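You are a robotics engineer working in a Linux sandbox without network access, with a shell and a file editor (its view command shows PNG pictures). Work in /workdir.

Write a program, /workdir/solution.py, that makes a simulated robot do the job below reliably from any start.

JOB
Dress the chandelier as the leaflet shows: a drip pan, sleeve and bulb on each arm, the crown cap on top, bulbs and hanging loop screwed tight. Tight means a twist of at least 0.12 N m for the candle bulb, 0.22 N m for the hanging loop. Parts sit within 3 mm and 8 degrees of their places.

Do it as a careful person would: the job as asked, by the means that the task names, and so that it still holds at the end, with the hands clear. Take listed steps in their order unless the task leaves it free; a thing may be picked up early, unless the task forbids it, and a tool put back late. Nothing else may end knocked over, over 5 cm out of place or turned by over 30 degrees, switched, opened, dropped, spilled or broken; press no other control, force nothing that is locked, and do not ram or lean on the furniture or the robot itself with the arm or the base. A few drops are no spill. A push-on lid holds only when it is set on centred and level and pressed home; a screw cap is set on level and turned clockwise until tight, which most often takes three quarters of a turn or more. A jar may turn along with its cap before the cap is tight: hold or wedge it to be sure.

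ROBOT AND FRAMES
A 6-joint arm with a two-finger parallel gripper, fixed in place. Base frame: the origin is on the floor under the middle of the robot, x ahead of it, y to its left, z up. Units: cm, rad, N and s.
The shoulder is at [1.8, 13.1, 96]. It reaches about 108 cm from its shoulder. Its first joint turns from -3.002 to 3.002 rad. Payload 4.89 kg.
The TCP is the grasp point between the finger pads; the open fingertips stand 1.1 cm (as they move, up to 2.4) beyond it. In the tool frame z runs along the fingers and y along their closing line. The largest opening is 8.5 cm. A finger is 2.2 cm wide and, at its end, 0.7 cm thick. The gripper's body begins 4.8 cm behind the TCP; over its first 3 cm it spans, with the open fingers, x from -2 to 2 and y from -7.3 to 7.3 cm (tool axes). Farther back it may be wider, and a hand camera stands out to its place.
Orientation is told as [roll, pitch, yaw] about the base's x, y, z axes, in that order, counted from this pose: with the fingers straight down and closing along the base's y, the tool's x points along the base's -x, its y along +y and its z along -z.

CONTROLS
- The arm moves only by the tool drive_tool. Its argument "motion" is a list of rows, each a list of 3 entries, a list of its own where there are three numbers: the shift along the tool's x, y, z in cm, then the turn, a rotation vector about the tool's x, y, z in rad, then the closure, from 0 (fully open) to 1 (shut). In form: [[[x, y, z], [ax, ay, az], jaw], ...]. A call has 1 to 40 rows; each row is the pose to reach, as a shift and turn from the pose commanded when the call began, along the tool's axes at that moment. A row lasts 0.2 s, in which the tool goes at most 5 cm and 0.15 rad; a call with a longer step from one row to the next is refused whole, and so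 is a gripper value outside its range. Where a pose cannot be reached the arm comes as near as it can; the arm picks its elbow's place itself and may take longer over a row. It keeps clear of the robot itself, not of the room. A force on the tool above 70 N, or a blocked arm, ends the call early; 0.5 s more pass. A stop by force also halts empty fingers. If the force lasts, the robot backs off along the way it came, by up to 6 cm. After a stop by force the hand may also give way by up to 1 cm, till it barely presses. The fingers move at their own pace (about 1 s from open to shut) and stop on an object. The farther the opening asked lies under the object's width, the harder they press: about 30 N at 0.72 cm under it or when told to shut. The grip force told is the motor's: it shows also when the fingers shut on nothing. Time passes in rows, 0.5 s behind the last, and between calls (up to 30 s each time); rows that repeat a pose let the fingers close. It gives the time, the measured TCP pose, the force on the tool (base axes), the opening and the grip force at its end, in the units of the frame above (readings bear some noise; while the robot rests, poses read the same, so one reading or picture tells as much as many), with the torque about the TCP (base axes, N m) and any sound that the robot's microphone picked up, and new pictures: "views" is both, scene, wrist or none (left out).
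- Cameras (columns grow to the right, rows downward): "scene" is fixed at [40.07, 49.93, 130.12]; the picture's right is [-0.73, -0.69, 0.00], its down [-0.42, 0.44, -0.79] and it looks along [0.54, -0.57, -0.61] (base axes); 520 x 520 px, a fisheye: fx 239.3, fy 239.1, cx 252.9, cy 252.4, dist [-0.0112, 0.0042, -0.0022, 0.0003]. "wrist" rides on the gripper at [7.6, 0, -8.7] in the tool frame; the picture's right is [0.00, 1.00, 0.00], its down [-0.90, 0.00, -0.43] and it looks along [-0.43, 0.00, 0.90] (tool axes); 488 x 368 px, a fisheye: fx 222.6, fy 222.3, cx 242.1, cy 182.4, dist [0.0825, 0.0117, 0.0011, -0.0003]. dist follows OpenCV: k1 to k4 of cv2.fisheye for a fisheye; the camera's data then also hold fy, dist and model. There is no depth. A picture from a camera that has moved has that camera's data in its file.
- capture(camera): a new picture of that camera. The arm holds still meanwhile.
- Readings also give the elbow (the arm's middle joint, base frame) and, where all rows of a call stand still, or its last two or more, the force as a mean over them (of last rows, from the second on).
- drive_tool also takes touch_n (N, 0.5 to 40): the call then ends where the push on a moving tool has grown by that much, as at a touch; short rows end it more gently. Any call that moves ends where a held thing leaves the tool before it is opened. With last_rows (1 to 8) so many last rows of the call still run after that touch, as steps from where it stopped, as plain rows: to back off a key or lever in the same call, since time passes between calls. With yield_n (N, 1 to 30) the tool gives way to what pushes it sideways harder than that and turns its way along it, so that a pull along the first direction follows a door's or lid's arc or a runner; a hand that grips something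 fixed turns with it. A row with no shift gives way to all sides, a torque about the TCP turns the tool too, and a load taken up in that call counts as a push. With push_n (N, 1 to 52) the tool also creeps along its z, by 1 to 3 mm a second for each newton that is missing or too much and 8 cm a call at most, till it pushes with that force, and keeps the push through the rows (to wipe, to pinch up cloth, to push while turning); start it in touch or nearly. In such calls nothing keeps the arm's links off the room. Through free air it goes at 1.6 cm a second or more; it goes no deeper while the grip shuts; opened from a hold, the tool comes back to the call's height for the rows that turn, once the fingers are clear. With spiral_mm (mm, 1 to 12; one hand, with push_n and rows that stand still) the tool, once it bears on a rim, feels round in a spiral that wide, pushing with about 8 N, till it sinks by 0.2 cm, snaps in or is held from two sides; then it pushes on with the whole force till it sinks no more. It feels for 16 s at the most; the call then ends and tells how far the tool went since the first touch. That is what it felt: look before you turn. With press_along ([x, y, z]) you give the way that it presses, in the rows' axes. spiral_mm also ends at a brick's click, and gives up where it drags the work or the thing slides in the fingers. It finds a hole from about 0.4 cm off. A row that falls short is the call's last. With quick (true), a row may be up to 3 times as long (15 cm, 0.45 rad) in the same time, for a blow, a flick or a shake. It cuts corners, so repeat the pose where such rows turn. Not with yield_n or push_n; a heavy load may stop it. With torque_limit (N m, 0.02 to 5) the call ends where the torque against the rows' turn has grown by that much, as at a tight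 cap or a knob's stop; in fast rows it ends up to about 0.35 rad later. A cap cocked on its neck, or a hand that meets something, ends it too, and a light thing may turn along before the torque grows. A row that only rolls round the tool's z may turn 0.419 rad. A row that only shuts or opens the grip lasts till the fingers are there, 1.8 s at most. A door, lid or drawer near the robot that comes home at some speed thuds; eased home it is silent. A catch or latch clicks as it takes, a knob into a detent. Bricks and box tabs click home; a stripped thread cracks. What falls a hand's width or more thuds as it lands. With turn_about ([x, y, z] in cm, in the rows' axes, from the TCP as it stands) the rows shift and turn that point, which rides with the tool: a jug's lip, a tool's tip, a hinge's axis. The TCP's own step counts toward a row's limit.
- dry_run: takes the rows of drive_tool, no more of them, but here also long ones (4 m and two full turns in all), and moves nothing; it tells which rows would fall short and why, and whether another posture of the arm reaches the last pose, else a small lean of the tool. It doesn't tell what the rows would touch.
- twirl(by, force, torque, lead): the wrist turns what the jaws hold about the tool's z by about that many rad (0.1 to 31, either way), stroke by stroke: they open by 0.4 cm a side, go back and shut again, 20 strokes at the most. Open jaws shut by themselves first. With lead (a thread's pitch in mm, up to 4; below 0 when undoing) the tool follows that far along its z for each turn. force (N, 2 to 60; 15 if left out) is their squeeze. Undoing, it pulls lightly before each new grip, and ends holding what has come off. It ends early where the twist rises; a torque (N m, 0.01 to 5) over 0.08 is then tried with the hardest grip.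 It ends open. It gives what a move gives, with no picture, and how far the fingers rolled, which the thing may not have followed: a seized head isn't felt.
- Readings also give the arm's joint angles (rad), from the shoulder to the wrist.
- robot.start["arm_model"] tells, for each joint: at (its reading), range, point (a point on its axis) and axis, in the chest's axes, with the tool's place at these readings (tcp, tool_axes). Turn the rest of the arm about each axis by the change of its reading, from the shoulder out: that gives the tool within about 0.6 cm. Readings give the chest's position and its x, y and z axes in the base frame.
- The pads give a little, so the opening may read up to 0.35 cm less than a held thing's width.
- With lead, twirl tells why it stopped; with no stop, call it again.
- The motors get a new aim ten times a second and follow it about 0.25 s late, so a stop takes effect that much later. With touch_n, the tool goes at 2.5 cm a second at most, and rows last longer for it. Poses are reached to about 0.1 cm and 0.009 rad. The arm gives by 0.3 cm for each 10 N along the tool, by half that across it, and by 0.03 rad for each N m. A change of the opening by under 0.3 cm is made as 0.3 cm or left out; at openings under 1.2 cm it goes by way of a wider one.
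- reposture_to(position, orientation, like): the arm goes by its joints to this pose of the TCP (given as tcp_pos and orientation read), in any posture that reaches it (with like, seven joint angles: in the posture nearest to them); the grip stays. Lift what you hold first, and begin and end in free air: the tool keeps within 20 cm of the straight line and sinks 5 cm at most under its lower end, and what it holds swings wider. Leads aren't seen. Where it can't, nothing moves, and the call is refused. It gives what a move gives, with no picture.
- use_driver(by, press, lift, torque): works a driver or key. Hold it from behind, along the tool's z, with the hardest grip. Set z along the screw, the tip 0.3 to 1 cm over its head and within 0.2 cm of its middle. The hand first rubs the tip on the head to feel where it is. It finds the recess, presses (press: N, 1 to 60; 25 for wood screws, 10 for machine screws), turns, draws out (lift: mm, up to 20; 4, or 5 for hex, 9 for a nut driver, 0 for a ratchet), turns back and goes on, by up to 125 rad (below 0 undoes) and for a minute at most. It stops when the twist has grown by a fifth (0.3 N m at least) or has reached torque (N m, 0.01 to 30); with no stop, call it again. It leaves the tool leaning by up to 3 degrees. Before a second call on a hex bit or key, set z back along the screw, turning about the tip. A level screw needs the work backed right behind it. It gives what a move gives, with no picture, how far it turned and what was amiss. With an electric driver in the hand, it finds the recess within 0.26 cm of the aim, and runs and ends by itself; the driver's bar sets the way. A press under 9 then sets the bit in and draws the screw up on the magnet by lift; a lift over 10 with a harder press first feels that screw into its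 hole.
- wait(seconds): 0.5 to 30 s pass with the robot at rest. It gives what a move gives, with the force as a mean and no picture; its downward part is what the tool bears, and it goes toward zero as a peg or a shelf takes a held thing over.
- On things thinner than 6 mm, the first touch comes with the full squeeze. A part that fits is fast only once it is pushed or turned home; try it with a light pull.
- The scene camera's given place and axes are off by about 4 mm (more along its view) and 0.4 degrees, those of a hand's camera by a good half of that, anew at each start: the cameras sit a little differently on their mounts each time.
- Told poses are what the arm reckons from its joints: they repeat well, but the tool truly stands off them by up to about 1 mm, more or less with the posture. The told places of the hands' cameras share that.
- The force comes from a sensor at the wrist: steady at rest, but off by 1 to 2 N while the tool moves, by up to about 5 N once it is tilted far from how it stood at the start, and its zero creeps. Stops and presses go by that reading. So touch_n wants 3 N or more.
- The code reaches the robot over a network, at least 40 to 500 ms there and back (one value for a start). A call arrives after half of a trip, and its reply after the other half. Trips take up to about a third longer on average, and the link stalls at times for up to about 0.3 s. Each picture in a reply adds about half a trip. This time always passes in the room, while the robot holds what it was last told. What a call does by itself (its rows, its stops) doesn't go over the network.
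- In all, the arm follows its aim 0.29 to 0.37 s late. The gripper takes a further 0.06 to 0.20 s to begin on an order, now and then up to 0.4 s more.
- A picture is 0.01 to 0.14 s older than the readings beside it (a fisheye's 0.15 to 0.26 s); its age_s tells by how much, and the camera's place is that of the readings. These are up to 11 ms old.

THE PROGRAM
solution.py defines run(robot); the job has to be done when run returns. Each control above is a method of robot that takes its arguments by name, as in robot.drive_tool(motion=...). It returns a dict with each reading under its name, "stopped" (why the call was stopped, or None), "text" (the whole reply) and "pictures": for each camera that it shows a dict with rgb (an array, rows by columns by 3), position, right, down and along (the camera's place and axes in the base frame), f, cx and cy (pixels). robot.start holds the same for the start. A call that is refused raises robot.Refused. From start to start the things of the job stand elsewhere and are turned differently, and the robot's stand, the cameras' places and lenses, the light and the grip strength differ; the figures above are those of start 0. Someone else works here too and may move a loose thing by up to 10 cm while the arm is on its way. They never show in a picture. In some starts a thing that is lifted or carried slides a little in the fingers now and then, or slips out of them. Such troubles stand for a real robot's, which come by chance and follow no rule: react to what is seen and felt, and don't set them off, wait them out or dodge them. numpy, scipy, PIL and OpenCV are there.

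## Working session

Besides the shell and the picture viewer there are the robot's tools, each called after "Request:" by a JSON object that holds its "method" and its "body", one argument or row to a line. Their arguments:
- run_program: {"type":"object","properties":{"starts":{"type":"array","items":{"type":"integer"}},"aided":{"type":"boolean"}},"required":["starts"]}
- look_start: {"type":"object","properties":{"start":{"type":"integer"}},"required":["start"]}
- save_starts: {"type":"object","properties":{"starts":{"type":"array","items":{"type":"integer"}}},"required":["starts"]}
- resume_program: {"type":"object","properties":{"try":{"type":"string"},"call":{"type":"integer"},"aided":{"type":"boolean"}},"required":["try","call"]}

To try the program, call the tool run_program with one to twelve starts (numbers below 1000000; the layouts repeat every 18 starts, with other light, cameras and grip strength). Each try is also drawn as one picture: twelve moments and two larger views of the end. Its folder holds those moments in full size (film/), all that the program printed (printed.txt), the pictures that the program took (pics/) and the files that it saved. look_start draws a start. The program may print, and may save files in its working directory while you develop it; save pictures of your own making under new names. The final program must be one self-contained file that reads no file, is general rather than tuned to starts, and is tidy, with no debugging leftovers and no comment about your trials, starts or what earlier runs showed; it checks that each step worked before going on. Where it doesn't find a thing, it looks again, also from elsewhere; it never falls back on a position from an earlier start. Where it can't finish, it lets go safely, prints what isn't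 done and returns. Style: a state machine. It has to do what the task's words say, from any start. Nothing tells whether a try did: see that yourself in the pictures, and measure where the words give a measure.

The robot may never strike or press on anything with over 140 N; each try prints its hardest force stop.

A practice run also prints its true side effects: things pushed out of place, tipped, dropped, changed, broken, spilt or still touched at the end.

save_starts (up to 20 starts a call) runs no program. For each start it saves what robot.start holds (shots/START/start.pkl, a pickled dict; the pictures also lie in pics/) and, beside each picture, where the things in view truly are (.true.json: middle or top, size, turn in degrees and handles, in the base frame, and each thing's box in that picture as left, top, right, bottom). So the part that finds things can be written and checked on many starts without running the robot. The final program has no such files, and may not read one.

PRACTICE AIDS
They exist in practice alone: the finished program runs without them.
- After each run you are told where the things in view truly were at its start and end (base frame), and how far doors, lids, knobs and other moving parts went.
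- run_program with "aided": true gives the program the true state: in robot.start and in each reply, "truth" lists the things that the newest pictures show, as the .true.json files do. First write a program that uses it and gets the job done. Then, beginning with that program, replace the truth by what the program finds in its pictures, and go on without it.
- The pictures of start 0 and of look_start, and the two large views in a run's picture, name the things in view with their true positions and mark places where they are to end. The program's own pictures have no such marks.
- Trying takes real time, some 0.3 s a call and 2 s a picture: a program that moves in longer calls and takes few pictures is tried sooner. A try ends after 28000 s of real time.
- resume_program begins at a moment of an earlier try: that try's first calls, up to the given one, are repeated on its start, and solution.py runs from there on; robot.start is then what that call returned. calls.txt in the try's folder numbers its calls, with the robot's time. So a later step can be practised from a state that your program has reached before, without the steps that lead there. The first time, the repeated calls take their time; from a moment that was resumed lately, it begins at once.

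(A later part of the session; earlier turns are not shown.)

```bash
cd /workdir/dev && cat src/70_job.py
```

```text
# ---------------------------------------------------------------- the job

class Job:
    """The state machine. Each state is a method that does one step, checks it, and returns the next state."""
    PATIENCE = 24       # fresh starts and mishaps without progress, after which the job is given up
    # Rings of survey views about the arm's first axis: radius, degrees between views, tilt and swivel of the hand.
    SWEEPS = [[(51, 22, -.1, 0), (75, 14, -.05, 0)], [(42, 25, -.1, .9), (62, 17, -.1, -.9), (78, 15, .05, .9)],
              [(48, 21, -.1, -1.5), (68, 15, 0, 1.5)]]

    def __init__(self, robot):
        self.robot, self.arm, self.world = robot, Arm(robot), World()
        self.kinematics = Kinematics(robot.start)
        self.planner = Planner(self.kinematics, self.world)
        self.home = self.arm.pose
        self.seat, self.blue = UPRIGHT, None        # the camera's error on the hand, and the table's colour
        self.awkward = []                           # parts that cannot go straight onto the chandelier
        self.thing = self.pick = self.delivery = None
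        self.venture = None                         # the pose that is to blame if the present step goes wrong
        self.held, self.aside = None, False         # the part's pose in the hand, and whether it goes back to the table
        self.towing = None                          # a part that the held sleeve is to move, and the sleeve's path
        self.arc, self.notch, self.turns = None, 0, 0.
        self.attempts = self.setbacks = 0

    def run(self):
        """Steps through the states. A failed step, a refused call or an unusable picture leads to recovery."""
        state = self.survey
        while state:
            try:
                state = state()
            except (Mishap, self.robot.Refused, ValueError, cv2.error) as trouble:
                print(f'{state.__name__}: {trouble}')
                self.setbacks += 1
                if state == self.finish:
                    break
                state = self.recover if self.setbacks < self.PATIENCE else self.finish
        for shape in ORDER[len(self.world.fitted):]:
            print(f'Not done: a {shape.name} is not on.')
        for thing in self.world.fitted:
            if thing.slack:
                print(f'Not done: a {thing.shape.name} is not tight.')

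    # ---- what the states share

    def look(self):
        view = View(self.robot.capture(camera='wrist')['pictures']['wrist'], self.blue, self.arm.pose, self.arm.opening)
        view.camera, self.blue = view.told * self.seat, view.blue
        return view

    def situation(self):
        """The space round the hand, its opening and its load."""
        if self.held:
            return self.planner.space(self.thing), self.arm.opening, placed(self.held, self.thing.shape.spheres)
        return self.planner.space(), self.arm.opening, None

    def withdraw(self, planned=None):
        """Leaves a tight place; by the way planned before, or else upward, if no better one is found."""
        space, opening, load = self.situation()
        if space.clearance(self.arm.aim, opening, load) < Space.FREE:
            way = space.way_out(self.arm.aim, opening, load) or planned or [self.arm.aim.moved(UP * 3)]
            if not self.arm.creep(way, .5, 15):
                raise Mishap(self.arm.stopped or 'the way out is blocked')

    def travel(self, goal):
        """Goes to a pose in the open; tells whether it got there."""
        space, opening, load = self.situation()
        self.arm.anchor()
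        legs = space.route(self.arm.aim, goal, opening, load)
        arrived = legs and all(self.arm.follow([leg.at(i) for i in range(len(leg.p) - 1, 0, -2)][::-1]) for leg in legs)
        if legs and self.arm.stopped:
            raise Mishap(self.arm.stopped)
        return bool(arrived)

    def sweep(self, rings):
        """Pictures from above, from all places on these rings that look onto the table."""
        origin, views = self.kinematics.origin * (1, 1, 0), []
        ground = level_grid((-110, -130), (130, 130), 1.5) + UP * TABLE
        blue = np.zeros(ground.shape[:2], np.uint8)
        poses = [Pose(origin + radius * heading(a) + UP * 109, hand_axes(a + swivel, tilt))
                 for radius, step, tilt, swivel in rings for a in np.radians(np.arange(-130 // step * step, 131, step))]
        seen = [View(picture) for picture in self.robot.start['pictures'].values()]
        while True:
            for view in seen:
                blue |= View.sample(view.share('table') * view.free, view.pixels(ground)) > .7
            hull = cv2.convexHull(np.float32(ground[largest_patch(blue, 3)][:, :2]))
            wanted = [i for i, a in enumerate(poses) if cv2.pointPolygonTest(hull, a.p[:2].tolist(), True) > -9]
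            if not wanted:
                return views
            pose = poses.pop(min(wanted, key=lambda i: np.linalg.norm(poses[i].p - self.arm.pose.p)))
            seen = [self.look()] if self.travel(pose) else []
            views += seen

    def circle(self, target, swivels, tilt, places):
        """Pictures of a point from several sides, with the point at one of these places in the tool frame."""
        views = []
        for R in hand_axes(self.kinematics.outward(target) + np.radians(swivels), tilt):
            if any(self.travel(Pose(target - R @ place, R)) for place in places):
                views.append(self.look())
        return views

    def sight_part(self):
        """Measures the part on the table in a new picture; if nothing of it shows there, it is struck off."""
        found = self.world.measure_nearby(self.thing, self.look())
        if found.seen > .5 and found.match < .15:
            self.world.loose.remove(self.thing)
            raise Mishap(f'the {self.thing.shape.name} is no longer where it was')
        return found

    def has_grip(self, width):
        return self.arm.squeeze > 6 and abs(self.arm.opening - width) < .75

    def let_go(self):
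        self.held = None
        self.arm.jaws(self.pick.grip.width + 1.6)
        self.withdraw()

    def swing(self, notch):
        """Moves the open fingers along their arc round the part."""
        notches = np.linspace(self.notch, notch, 2 + abs(notch - self.notch) // 2).round().astype(int)
        if not self.arm.follow([self.arc.at(i).moved(self.thing.pose.p) for i in notches]):
            raise Mishap(f'the hand cannot get round the {self.thing.shape.name}')
        self.notch = notch

    # ---- the states

    def survey(self):
        """Finds the chandelier, the furnishings and all loose parts."""
        world, views = self.world, []
        self.arm.jaws(OPEN)
        for count, rings in enumerate(self.SWEEPS):
            views += self.sweep(rings)
            if not views:
                raise Mishap('the hand cannot get over the table')
            if not world.chandelier:
                if not world.find_chandelier(views):
                    continue
                views += self.circle(world.chandelier.pose.p + 14 * UP, (-150, -80, 80, 150), -.1,
                                     [(-15, 0, 20), (-11, 0, 20), (-7, 0, 21)])
                found, self.seat = calibrate(world.chandelier.pose, views)
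                world.chandelier.pose = found.pose
            elif count == 1:
                views += self.circle(world.chandelier.pose.p, (-150, -90, -30, 30, 90, 150), .1,
                                     [(-16, 0, 26), (-14, 0, 33), (-8, 0, 36)])
            world.find_furnishings(views)
            if world.find_parts(views, leaning=count > 0):
                break
        if not world.chandelier:
            raise Mishap('the chandelier is not in sight')
        self.awkward = [t for t in world.loose if not self.planner.outlook(t).fetch(t)]
        return self.choose

    def choose(self):
        """Picks the next part of the leaflet's order, or a part that has to be set aside first."""
        world, planner = self.world, self.planner
        self.thing, self.setbacks = next((t for t in world.fitted if t.slack), None), self.setbacks + 1
        if self.setbacks > self.PATIENCE or len(world.fitted) == len(ORDER) and not self.thing:
            return self.finish
        if self.thing:
            return self.check
        shape = ORDER[len(world.fitted)]
        due = [t for t in world.loose if t.shape is shape]
        due.sort(key=lambda t: (world.failures(t), t not in self.awkward))
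        urgent = [t for t in due if t in self.awkward]
        trapped = [t for t in world.loose if t in self.awkward and t not in due]

        def blockers(things):
            return (other for t in things for other in planner.blockers(t))
        tactics = [(2 * trapped, 'aside'), (blockers(trapped), 'aside'), (trapped, 'tow'),
                   (urgent, 'fit'), (urgent, 'aside'), (blockers(urgent), 'aside'), (urgent, 'tow'),
                   (due, 'fit'), (due, 'aside'), (blockers(due), 'aside'), (due, 'tow')]
        for thing, tactic in ((t, tactic) for things, tactic in tactics for t in things):
            self.aside = tactic != 'fit'
            self.pick, path = planner.tow(thing) if tactic == 'tow' else (planner.fetch(thing, self.aside), None)
            if self.pick:
                self.thing, self.towing = self.pick.thing, (thing, path) if tactic == 'tow' else None
                return self.approach
        raise Mishap(f'no {shape.name} is within reach')

    def approach(self):
        """Goes over the part, measures it again, and puts the open fingers round it."""
        thing, pick = self.thing, self.pick
        way, self.venture = [pick.pose] + pick.empty, pick.pose
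        self.arm.jaws(pick.opening)
        if not self.travel(way[-1]):
            raise Mishap(f'no way leads to the {thing.shape.name}')
        found = self.sight_part()
        if found.seen > .25:
            if found.match < (.4 if thing.studied else .62):
                return self.study
            shift, thing.pose = found.pose * thing.pose.inverse(), found.pose
            if np.dot(pick.pose.gap(shift * pick.pose), (1, 3)) > .6:
                return self.choose
            self.pick = pick._replace(part=shift * pick.part, pose=shift * pick.pose)
            way = [shift * pose for pose in way]
        self.arm.anchor()
        if not self.arm.creep(way[::-1]) and self.arm.pose.gap(way[0])[0] > .25:
            raise Mishap(f'the fingers touched something on the way to the {thing.shape.name}')
        return self.grip

    def study(self):
        """Looks from several sides at a part that does not show as expected: it may lean on something."""
        thing, world, views = self.thing, self.world, [self.look()]
        views += self.circle(thing.middle, (-130, -45, 45, 130), .3, [(2, 0, 10), (0, 0, 16), (-2, 0, 26)])
        masks = [world.sight(view, thing.spheres, thing) for view in views]
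        fits = [measure(thing.shape, thing.pose, views, masks) for measure in (world.measure, world.measure_leaning)]
        found = max(fits, key=lambda f: f.match)
        if found.match < .3:
            world.loose.remove(thing)
        if found.match < .45 or thing.studied:
            raise Mishap(f'the {thing.shape.name} cannot be made out')
        thing.pose, thing.studied = found.pose, True
        return self.choose

    def grip(self):
        """Centres the fingers by a last picture, closes them, and lifts."""
        thing, pick, arm = self.thing, self.pick, self.arm
        found = self.sight_part()
        shift = found.pose * thing.pose.inverse() if found.match > .5 and found.seen > .25 else UPRIGHT
        pose, part, thing.pose = shift * pick.pose, shift * pick.part, shift * thing.pose
        if np.dot(pose.gap(pick.pose), (1, 3)) > 1:
            self.withdraw(pick.empty)
            return self.choose
        if pose.gap(arm.pose)[0] > .08:
            arm.anchor()
            arm.creep([pose], .1)
        for harder in (0, .35):
            arm.jaws(pick.grip.width - .45 - harder)
            if arm.squeeze > 10:
                break
        if not self.has_grip(pick.grip.width):
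            raise Mishap(f'the fingers missed the {thing.shape.name}')
        held = arm.pose.inverse() * part
        centre = (held * pick.grip.frame).p
        if pick.grip.firm:
            held = held.turned(shortest_turn(held.R[:, 2], unit(held.R[:, 2] * (1, 0, 1))), centre)
        self.held, self.attempts = held.moved(np.array([0, -pick.grip.aside - centre[1], 0])), 0
        thing.pose = part
        try:
            self.withdraw(pick.laden)
        except Mishap:
            if self.has_grip(pick.grip.width):
                arm.creep([pose], .3)
            self.let_go()
            raise
        return self.tow if self.towing else self.carry

    def tow(self):
        """Moves a part that is out of reach to a better place, with the end of the held sleeve."""
        (far, points), arm = self.towing, self.arm
        self.held = arm.pose.inverse() * fit_in_hand(SLEEVE, arm.pose * self.held, self.look(), .12).pose
        way = self.planner.pull(far, points, self.thing, self.held)
        if not way or not self.travel(way[0]) or not self.has_grip(self.pick.grip.width):
            raise Mishap(f'the sleeve did not get to the {far.shape.name}')
        arm.anchor()
        if not arm.creep(way, touch=7):
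            raise Mishap('the sleeve caught on something')
        far.pose = far.pose.moved(points[-2] - points[0])
        self.withdraw()
        return self.carry

    def carry(self):
        """Brings the part over its post, or over a free place on the table."""
        thing, width = self.thing, self.pick.grip.width
        ends = (self.planner.set_downs if self.aside else self.planner.deliveries)(thing, self.held, width)
        self.venture = None
        self.delivery = next((end for end in ends[:12] if self.travel(end.look)), None)
        if not self.delivery:
            raise Mishap(f'there is no way with the {thing.shape.name}')
        if not self.has_grip(width):
            raise Mishap(f'the {thing.shape.name} has slipped out')
        self.venture = self.delivery.release
        return self.set_down if self.aside else self.align

    def set_down(self):
        """Lays the part on the table and measures where it has come to rest."""
        thing, arm = self.thing, self.arm
        if arm.creep([self.delivery.hover], touch=6):
            arm.creep([self.delivery.release.moved(UP * -.3)], .1, 5)
        thing.pose = arm.pose * self.held
        thing.pose = thing.pose.moved(UP * (TABLE - thing.lowest))
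        self.let_go()
        if thing.leaning or self.towing:
            return self.survey
        found = self.sight_part()
        if found.match < .45:
            raise Mishap(f'the {thing.shape.name} is not where it was laid')
        thing.pose, self.awkward = found.pose, [t for t in self.awkward if t is not thing]
        return self.choose

    def align(self):
        """Measures the part in the hand and its post in one picture, and brings the one over the other."""
        thing, arm, mount = self.thing, self.arm, MOUNTS[self.thing.shape]
        view = self.look()
        drop = (self.delivery.release * self.held).p[2] - TABLE
        found = fit_in_hand(thing.shape, arm.pose * self.held, view, .05 if self.attempts else .12)
        slid, self.held = found.pose.gap(arm.pose * self.held), arm.pose.inverse() * found.pose
        if np.dot(slid, (1, 5)) > .8 and self.attempts < 3:
            self.attempts += 1
            return self.carry
        post = UPRIGHT.moved(self.delivery.spot)
        mask = self.world.sight(view, placed(post, mount.post.spheres), thing)
        mask &= view.clear_of(placed(found.pose, thing.shape.spheres))
        seen = fit(mount.post, post, [view], [mask], (.08, .08, .03, 1e-4, 1e-4, 1e-4), spans=(3, 2, 1.5, 1, 1))
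        spot = (seen.pose.p if seen.match > .4 and seen.seen > .2 else post.p) * (1, 1, 0) + UP * TABLE
        upright = Pose(spot, shortest_turn(found.pose.R[:, 2], UP) @ found.pose.R) * self.held.inverse()
        self.delivery = self.delivery._replace(hover=upright.moved(UP * (mount.entry + .4)),
                                               release=upright.moved(UP * drop))
        arm.anchor()
        if not arm.follow([self.delivery.hover.moved(UP * .6)], 1.5):
            raise Mishap(arm.stopped or 'the arm fell short')
        return self.insert

    def insert(self):
        """Lowers the part onto its post; where it lands on something, the wrist feels round for the way in."""
        thing, arm, mount, delivery = self.thing, self.arm, MOUNTS[self.thing.shape], self.delivery
        end = delivery.release.moved(UP * (.1 if thing.shape in (PAN, SLEEVE) else -.5))
        mouth = delivery.hover.moved(-UP * min(2., delivery.hover.p[2] - end.p[2]))

        def excess():
            """How far the part is still too high, if it is still held."""
            return (arm.pose * self.held).p[2] - TABLE - mount.caught if self.has_grip(self.pick.grip.width) else 0.
        for goal, step, touch in ((delivery.hover, .3, 6), (mouth, .12, 6), (end, .3, 7)):
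            arm.anchor()
            if not arm.creep([goal], step, touch):
                break
        confined = (thing.shape is LOOP or excess() > 0) and arm.feel()
        way_back = [arm.aim.moved(UP * (delivery.look.p - arm.aim.p)), delivery.look]
        if excess() > .3 * confined and arm.creep(way_back, .5, 12):
            self.attempts += 1
            if self.attempts > 3:
                raise Mishap(f'the {thing.shape.name} does not go on')
            return self.align
        self.world.loose.remove(thing)
        self.world.fitted.append(thing)
        thing.pose = Pose(delivery.spot + UP * mount.rest, (delivery.release * self.held).R)
        self.let_go()
        return self.check

    def check(self):
        """Looks whether the part sits where it belongs, from more sides if one picture leaves a doubt."""
        thing, world, views = self.thing, self.world, [self.look()]
        for swivels in ((), (-60, 0, 60), (-120, 120, 180)):
            views += self.circle(thing.middle, swivels, .45, [(4, 0, 10), (3, 0, 15), (2, 0, 20)]) if swivels else []
            found = world.measure_on_post(thing, views, TABLE + MOUNTS[thing.shape].entry + .3)
            if found.match > .5 and found.seen > .3 and np.dot(found.pose.gap(thing.pose), (1, .5)) < .45:
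                self.venture, self.setbacks = None, self.setbacks * thing.slack
                return self.embrace if thing.slack else self.choose
        if thing.shape in THREADS and not thing.slack:
            thing.slack = True
            raise Mishap(f'the {thing.shape.name} is not home')
        world.fitted.remove(thing)
        world.loose.append(thing)
        if thing.shape in TOPPLES:
            thing.pose = thing.pose * upside_down(.4 if thing.shape is PAN else 1.5)
            flipped = world.measure_on_post(thing, views)
            found = flipped if flipped.match > found.match - .05 else found
        thing.pose = found.pose
        raise Mishap(f'the {thing.shape.name} does not sit on its post')

    def embrace(self):
        """Puts the open fingers round a bulb or the loop, and finds its axis by pictures from two sides."""
        thing, arm, thread = self.thing, self.arm, THREADS[self.thing.shape]
        self.arc, self.turns, space = self.planner.arc(thing), 0., self.planner.space()
        arm.jaws(thread.clearing)
        for self.notch in range(0, len(self.arc.p) if self.arc else 0, NOTCHES // 12):
            pose = self.arc.at(self.notch).moved(thing.pose.p)
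            way = space.way_out(pose, thread.clearing)
            if way and self.travel(way[-1]):
                break
        else:
            raise Mishap(f'the hand cannot get round the {thing.shape.name}')
        arm.anchor()
        if not arm.creep(way[::-1] + [pose]):
            raise Mishap(f'the fingers touched the {thing.shape.name} too soon')
        views = []
        for notch in (min(NOTCHES // 4, len(self.arc.p) - 1), 0):
            self.swing(notch)
            views.append(self.look())
        found = self.world.measure_on_post(thing, views)
        if found.match > .35:
            thing.pose = Pose(np.append(found.pose.p[:2], thing.pose.p[2]), axes(UP, found.pose.R[:, 0]))
        arm.anchor()
        return self.stroke

    def stroke(self):
        """Grips the part and turns it clockwise, to the arc's end or until the wrist feels the twist that it needs."""
        thing, arm, arc = self.thing, self.arm, self.arc
        thread, mount = THREADS[thing.shape], MOUNTS[thing.shape]
        by_faces = abs(arc.R[:NOTCHES // 2 + 1, :, 1] @ thing.pose.R[:, 0]).argmin()
        self.swing(by_faces if thing.shape is LOOP else 0)
        idle, twist, bias = arm.twist(thing.pose.p, 2), 0., arm.force
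        arm.jaws(thread.holding)
        if not self.has_grip(thread.width):
            raise Mishap(f'the fingers missed the {thing.shape.name}')
        while self.notch < len(arc.p) - 1 and twist < thread.twist:
            # A push from the side shows that the true axis lies that way.
            push = (arm.force - bias) * (1, 1, 0)
            thing.pose = thing.pose.moved(.015 * (push - np.clip(push, -2.5, 2.5)))
            gently = twist > .35 * thread.twist or arm.stopped
            steps = np.arange(min(2 if gently else 38, len(arc.p) - self.notch))
            poses = [arc.at(self.notch + i).moved(thing.pose.p - UP * thread.lead * i / NOTCHES) for i in steps]
            if not arm.follow(poses[1:], **({} if gently else {'torque_limit': .4 * thread.twist})) and gently:
                raise Mishap(f'the hand cannot turn the {thing.shape.name}')
            done = np.argmin([pose.gap(arm.aim)[1] for pose in poses])
            self.notch, self.turns = self.notch + done, self.turns + done / NOTCHES
            down = -UP * done / NOTCHES
            thing.pose = Pose(thing.pose.p + down * thread.lead, turn(down * 2 * np.pi) @ thing.pose.R)
            twist = abs(arm.twist(thing.pose.p) - idle)
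        loaded = arm.twist(thing.pose.p, 4 if twist > .5 * thread.twist else 1)
        arm.jaws(thread.clearing)
        thing.pose.p[2] = max(thing.pose.p[2], TABLE + mount.home)
        if twist > .5 * thread.twist and abs(loaded - arm.twist(thing.pose.p, 4)) > .85 * thread.twist:
            thing.pose.p[2], thing.slack = TABLE + mount.home, False
            self.withdraw()
            return self.check
        if self.turns > (mount.rest - mount.home) / thread.lead + 4:
            raise Mishap(f'the {thing.shape.name} does not get tight')
        return self.stroke

    def recover(self):
        """Puts down what is still held and gets clear, before looking at everything again."""
        if self.venture:
            self.world.failed.append(self.venture)
        self.venture = None
        if self.held and self.has_grip(self.pick.grip.width):
            self.aside = True
            self.withdraw()
            return self.carry
        self.held = None
        if self.arm.squeeze > 3:
            self.arm.jaws(self.arm.opening + 1.2)
        self.withdraw()
        return self.survey

    def finish(self):
        """Lowers what is still held until it rests on something, and takes the hand clear of the work."""
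        if self.arm.squeeze > 3:
            if self.held:
                below = self.arm.aim.moved(-UP * np.arange(0, 80, .5)[:, None])
                barred = self.planner.space(self.thing).clearance(below, self.arm.opening) < Space.TIGHT
                self.arm.creep([below.at(max(barred.argmax() - 1, 0))], .5, 7)
            self.held = None
            self.arm.jaws(self.arm.opening + 1.6)
        self.withdraw()
        self.travel(self.home)


def run(robot):
    Job(robot).run()
```

```bash
cd /workdir/dev && cat src/50_world.py src/60_arm.py
```

```text
# ---------------------------------------------------------------- what is where

class Thing:
    """A shape in its place."""

    def __init__(self, shape, pose):
        self.shape, self.pose = shape, pose
        self.slack = shape in THREADS       # it still has to be screwed tight
        self.studied = False                # it has been measured from several sides

    @property
    def spheres(self):
        return placed(self.pose, self.shape.spheres)

    @property
    def middle(self):
        return self.spheres[:, :3].mean(0)

    @property
    def lowest(self):
        return (self.spheres[:, 2] - self.spheres[:, 3]).min()

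    @property
    def upturned(self):
        return self.shape in TOPPLES and self.pose.R[2, 2] < 0

    @property
    def leaning(self):
        """It rests in none of its usual ways."""
        tilts = np.arccos(np.clip([pose.R[2, 2] for pose in [self.pose, UPRIGHT] + self.shape.rests], -1, 1))
        return abs(tilts[1:] - tilts[0]).min() > .13


def reversed_pose(shape, pose):
    """The pose of a lying part that is turned end for end."""
    middle = (shape.spheres[:, 2].max() + .4) / 2 + .3 * (shape is BULB)
    return pose.turned(turn(UP * np.pi), pose.apply(UP * middle))


def touching(a, b):
    """How far two sets of spheres stay apart; below zero where they overlap."""
    return (np.linalg.norm(a[:, None, :3] - b[:, :3], axis=2) - a[:, None, 3] - b[:, 3]).min()


def largest_patch(cells, grain):
    """The largest connected patch of marked cells, without what is thinner than grain; all cells if there is none."""
    cells = cv2.morphologyEx(np.uint8(cells), cv2.MORPH_OPEN, np.ones((grain, grain)))
    count, labels, stats, _ = cv2.connectedComponentsWithStats(cells)
    return labels == (1 + stats[1:, 4].argmax() if count > 1 else 0)


class World:
    """The table, the chandelier, the furnishings and the parts, as last seen."""
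    # What is searched for: the shape, its way of resting, the height looked at, the turns tried, and the least score.
    SEARCHES = [(BULB, 0, 1.75, 15, .35), (PAN, 0, 1.1, 1, .25), (CAP, 0, 1., 1, .25),
                (SLEEVE, 0, 5., 1, .2), (SLEEVE, 1, 1.3, 12, .3), (LOOP, 0, 1., 24, .3)]

    def __init__(self):
        self.chandelier = self.table = self.half = None
        self.furnishings, self.loose, self.fitted = [], [], []
        self.failed = []        # tool poses in which taking or putting on a part went wrong
        self.chance = np.random.default_rng(0)

    def failures(self, thing):
        return sum(np.linalg.norm(pose.p - thing.middle) < 6 for pose in self.failed)

    def things(self, *without):
        return [t for t in [self.chandelier] + self.furnishings + self.fitted + self.loose if t and t not in without]

    def spheres(self, *without):
        return np.vstack([t.spheres for t in self.things(*without)] + [np.zeros((0, 4))])

    def posts(self, shape):
        """The points on the table under the posts that still lack a part of this shape."""
        spots = [SOCKET_RADIUS * heading(i * np.pi / 2) for i in range(4)] if ORDER.count(shape) > 1 else [np.zeros(3)]
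        return [p for p in self.chandelier.pose.apply(np.array(spots))
                if not any(t.shape is shape and np.linalg.norm((t.pose.p - p)[:2]) < 3 for t in self.fitted)]

    def masks(self, views, things):
        """For each view the pixels that these things leave clear; the chandelier's flat foot hides nothing."""
        spheres = np.vstack([t.spheres[t.spheres[:, 2] > TABLE + .6] if t is self.chandelier else t.spheres
                             for t in things])
        return [view.clear_of(spheres) for view in views]

    def sight(self, view, target, *without):
        """The pixels of a view in which nothing stands before the target, given as spheres."""
        spheres = self.spheres(*without)
        distances, to_target = (np.linalg.norm(s[:, :3] - view.camera.p, axis=1) for s in (spheres, target))
        spheres = spheres[(distances < to_target.mean()) & (spheres[:, 2] > target[:, 2].min())]
        apart = (np.linalg.norm(spheres[:, None, :3] - target[:, :3], axis=2) - target[:, 3]).min(1) > .5
        return view.clear_of(spheres[apart])

    def on_table(self, points, margin=0.):
        return (abs((points - self.table.p) @ self.table.R)[..., :2] + margin < self.half).all(-1)

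    def ground(self, point):
        """The height of the highest thing that may bear a part at this place."""
        x, y, _ = abs(self.chandelier.pose.inverse().apply(point))
        tops = [t.shape.pieces[0][1][:, 2].max() for t in self.furnishings
                if t.shape is not LEAFLET and (abs(t.pose.inverse().apply(point))[:2] < (15, 4)).all()]
        return TABLE + max(tops + [.75 * (x + y < 9.9)])

    def find_chandelier(self, views):
        plan = Plan(views, [v.free for v in views], (-60, -110), (120, 110), .5)
        yaws = np.radians(np.arange(0, 90, 2))
        fits = [fit(CHANDELIER, pose, views) for pose in plan.search(SOCKETS, UPRIGHT, 13, yaws, .3, 4)]
        fits = [f for f in fits if f.match > .4 and f.seen > 1]
        if fits:
            self.chandelier = Thing(CHANDELIER, max(fits, key=lambda f: f.match).pose)
        return bool(fits)

    def find_furnishings(self, views):
        """The table's edges, the two wooden racks and the leaflet."""
        centre, self.furnishings = self.chandelier.pose.p, []
        masks = self.masks(views, [self.chandelier] + self.fitted)
        plan = Plan(views, masks, centre - 85, centre + 85, .5)
        top = plan.grid[largest_patch(plan.layer(TABLE, 'table') > .4, 5)]
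        middle, size, angle = cv2.minAreaRect(np.float32(top[:, :2]))
        back = heading(math.radians(angle + 90 * (size[0] > size[1])))
        self.table = Pose(np.array([*middle, TABLE]), axes(UP, np.cross(back, UP) * np.sign(back[:2] @ middle)))
        self.half = np.array([max(size), min(size)]) / 2
        for pose in plan.search(BLOCK, UPRIGHT, 2, np.radians(np.arange(0, 180, 5)), .42, 4, self.on_table):
            fits = {shape: fit(shape, pose, views, masks, spans=(6, 4, 3, 2, 1, 1)) for shape in (BLOCK, BOARD)}
            shape, found = max(fits.items(), key=lambda item: item[1].match)
            if found.match > .5 and all(t.shape is not shape for t in self.furnishings):
                self.furnishings.append(Thing(shape, found.pose))
        masks = self.masks(views, [self.chandelier] + self.fitted + self.furnishings)
        plan = Plan(views, masks, centre - 85, centre + 85, .5)
        yaws = bearing(self.table.R[:, 0]) + np.radians(np.arange(-60, 61, 3))
        fits = [fit(LEAFLET, pose, views, masks, (3, 3, .005, 1e-4, 1e-4, 1), spans=(12, 8, 6, 4, 3, 2, 1, 1))
                for pose in plan.search(LEAFLET, UPRIGHT, 0, yaws, .4, 3, lambda p: self.on_table(p, 12), 'other')]
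        self.furnishings += [Thing(LEAFLET, f.pose) for f in sorted(fits, key=lambda f: -f.match)[:1]]

    @staticmethod
    def measure(shape, pose, views, masks, spans=SPANS):
        """Fits a resting part, either way up; one that rests on something else may be at any height."""
        thing, contrast = Thing(shape, pose), ANY_CONTRAST if pose.p[2] > TABLE + 7 else None
        rise, lean = (.2, .06) if thing.leaning else (.1, .01) if thing.lowest > TABLE + .3 else (.005, 1e-4)
        spread = (1, 1, rise, lean, lean, 1 if abs(pose.R[2, 2]) < .9 else 1e-4)
        fits = [fit(shape, pose, views, masks, spread, spans=spans, contrast=contrast)]
        if shape in TOPPLES and not thing.leaning:
            flipped = pose * shape.rests[1]
            fits.append(fit(shape, flipped, views, masks, spread, spans=(8, 6) + spans, contrast=contrast))
        fits = [f._replace(match=f.match - .1 * Thing(shape, f.pose).upturned) for f in fits]
        return max(fits, key=lambda f: f.match - .3 * abs(Thing(shape, f.pose).lowest - thing.lowest))

    @staticmethod
    def measure_leaning(shape, pose, views, masks):
        """Fits a part that may have come to rest on something, at any slant."""
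        def loosely(start, spans):
            found = fit(shape, start, views, masks, (1, 1, 1, .4, .4, .4), spans=spans)
            return found._replace(match=found.match - .1 - (Thing(shape, found.pose).lowest < TABLE - .35))
        middle, sides = Thing(shape, pose).middle, [pose] + [pose * shape.rests[-1]] * (shape in TOPPLES)
        starts = [side.turned(turn(slant * heading(i * np.pi / 2)), middle).moved(UP * rise)
                  for side in sides for slant, rise, i in [(0, .7, 0), (0, 2.6, 0)] + [(.45, 1., i) for i in range(4)]]
        rough = sorted((loosely(start, (8, 5, 4, 3, 2)) for start in starts), key=lambda f: f.match)[-3:]
        return max((loosely(found.pose, (2, 1.5, 1, 1)) for found in rough), key=lambda f: f.match)

    def measure_nearby(self, thing, view):
        """Fits a resting part in a close picture; if it has rolled or been nudged, its surroundings are searched."""
        shape, masks = thing.shape, [self.sight(view, thing.spheres, thing)]
        found = self.measure(shape, thing.pose, [view], masks)
        if found.match > .65:
            return found
        others, yaws = self.spheres(thing), (-.35, 0, .35) if abs(thing.pose.R[2, 2]) < .9 else (0,)
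        starts = [thing.pose.turned(turn(UP * yaw), thing.middle).moved((x, y, 0))
                  for x, y, yaw in itertools.product(np.arange(-2, 3), np.arange(-2, 3), yaws)]
        fits = [self.measure(shape, start, [view], masks, spans=(8, 6) + SPANS) for start in starts]
        fits = [f for f in fits if f.match > max(.6, found.match + .15) and f.seen > .5
                and touching(placed(f.pose, shape.spheres), others) > -.8]
        return max([found] + fits, key=lambda f: f.match)

    def measure_on_post(self, thing, views, highest=0.):
        """Fits a part that is on its post, where it may sit higher than thought, up to this height."""
        shape, fits = thing.shape, []
        spread = (.08, .08, .2, .02, .02, .2 if shape is LOOP else 1e-4)
        for rise in np.arange(0, max(highest - thing.pose.p[2], .1), .5):
            pose = thing.pose.moved(UP * rise)
            masks = [self.sight(view, placed(pose, shape.spheres), thing) for view in views]
            found = [fit(shape, pose, views, masks, spread, contrast=contrast) for contrast in (None, ANY_CONTRAST)]
            fits += [(f.match - .08 * (rise > 0) - (f.seen < .3), f) for f in found]
        return max(fits, key=lambda f: f[0])[1]

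    def find_parts(self, views, leaning):
        """Looks for the parts that are not yet fitted, also for leaning ones if so told; tells whether it found all.

        A part that stays missing keeps its last place, to be kept clear of and looked at from close by."""
        tall = [self.chandelier] + self.fitted + [t for t in self.furnishings if t.shape is LEAFLET]
        masks = self.masks(views, tall)
        reach = self.table.apply(corners((*-self.half, 0), (*self.half, 0)))
        plan, candidates = Plan(views, masks, reach.min(0) - 3, reach.max(0) + 3, .3), []
        before, self.loose, wanted = self.loose, [], list(ORDER)
        for thing in self.fitted:
            wanted.remove(thing.shape)
        for shape, rest, z, turns, floor in (s for s in self.SEARCHES if s[0] in wanted):
            yaws = np.arange(turns) * (2 if shape is LOOP else 1) * np.pi / turns
            count = 24 if z > 3 else 12
            for pose in plan.search(shape, shape.rests[rest], z, yaws, floor, count, lambda p: self.on_table(p, -1)):
                starts = [pose] + [reversed_pose(shape, pose)] * (shape is BULB)
                for start, lift in itertools.product(starts, {0., self.ground(Thing(shape, pose).middle) - TABLE}):
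                    candidates.append((shape, self.measure(shape, start.moved(UP * lift), views, masks)))
        candidates += [(t.shape, self.measure(t.shape, t.pose, views, masks)) for t in before]

        def vacant(shape, found):
            return shape in wanted and touching(placed(found.pose, shape.spheres), self.spheres()) > -.8
        for threshold in (.72, .55):
            if threshold < .7:
                masks = self.masks(views, tall + self.loose)
                candidates = [(s, self.measure(s, f.pose, views, masks)) for s, f in candidates
                              if s in wanted and f.match > .15]
                doubtful = sorted((c for c in candidates if leaning and vacant(*c)), key=lambda c: -c[1].match)[:12]
                candidates += [(s, self.measure_leaning(s, f.pose, views, masks)) for s, f in doubtful]
            for shape, found in sorted(candidates, key=lambda c: -c[1].match):
                if found.match > threshold and found.seen > .8 and vacant(shape, found):
                    self.loose.append(Thing(shape, found.pose))
                    wanted.remove(shape)
        self.loose += [t for t in before if t.shape in wanted
                       and not any(np.linalg.norm(t.middle - new.middle) < 2 for new in self.loose)]
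        return not wanted
# ---------------------------------------------------------------- moving

class Mishap(Exception):
    """A step did not go as planned."""


class Arm:
    """Sends the tool along paths of base-frame poses and keeps the latest readings."""

    def __init__(self, robot):
        self.robot = robot
        self.closure = 0.
        self.read(robot.start)
        self.aim = self.pose

    def read(self, reply):
        self.pose = Pose(np.array(reply['tcp_pos'], float),
                         Rotation.from_euler('xyz', reply['orientation']).as_matrix() * (-1, 1, -1))
        self.opening, self.squeeze = reply['gripper_width'], reply['gripper_force']
        self.force, self.torque = np.array(reply['contact_force'], float), np.array(reply['torque'], float)
        self.stopped = reply['stopped']

    def send(self, poses, **limits):
        """One call with these rows. Rows count from the commanded pose, which has to be reckoned along."""
        back = self.aim.inverse()
        rows = [[(back * a).p.tolist(), turn_of((back * a).R).tolist(), self.closure] for a in poses]
        self.read(self.robot.drive_tool(motion=rows, **limits))
        distance, angle = poses[-1].gap(self.pose)
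        arrived = not self.stopped and distance < .8 + .01 * self.aim.gap(poses[-1])[0] and angle < .1
        if self.stopped and 'measured' not in self.stopped:
            passed = [self.aim] + along([self.aim] + poses, .05, .005)
            self.aim = min(passed, key=lambda a: np.dot(a.gap(self.pose), (1, 10)))
        else:
            self.aim = poses[-1] if arrived else self.pose
        return arrived

    def anchor(self):
        """Counts the next move from where the tool truly is, which takes out the error of the moves before."""
        self.aim = self.pose

    def follow(self, poses, step=4.5, angle=.14, **limits):
        """Goes through the poses in straight legs; tells whether the tool got to the end."""
        rows = along([self.aim] + list(poses), step, angle)
        while rows:
            n = next((i for i, a in enumerate(rows) if i == 39 or self.aim.gap(a)[1] > 2.8), len(rows))
            now, rows = rows[:n], rows[n:]
            if not self.send(now if rows else now + now[-1:], **limits):
                return False
        return True

    def creep(self, poses, step=.4, touch=8):
        """The same, slowly, and only until the tool touches something."""
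        return self.follow(poses, step, step / 12, touch_n=touch)

    def feel(self):
        """Presses down lightly and feels round in a spiral; tells whether the load came to be held from the sides."""
        self.send([self.aim] * 3, push_n=6, spiral_mm=4, press_along=(-UP @ self.aim.R).tolist())
        self.anchor()
        return 'two sides' in (self.stopped or '')

    def twist(self, axis, readings=1):
        """The torque about the upright through this point, as the mean of some readings."""
        total = 0.
        for i in range(readings):
            if i:
                self.send([self.aim])
            total += self.torque[2] + np.cross(self.pose.p - axis, self.force)[2] / 100
        return total / readings

    def jaws(self, opening):
        self.closure = float(np.clip(1 - opening / OPEN, 0, 1))
        self.send([self.aim] * 3)
```

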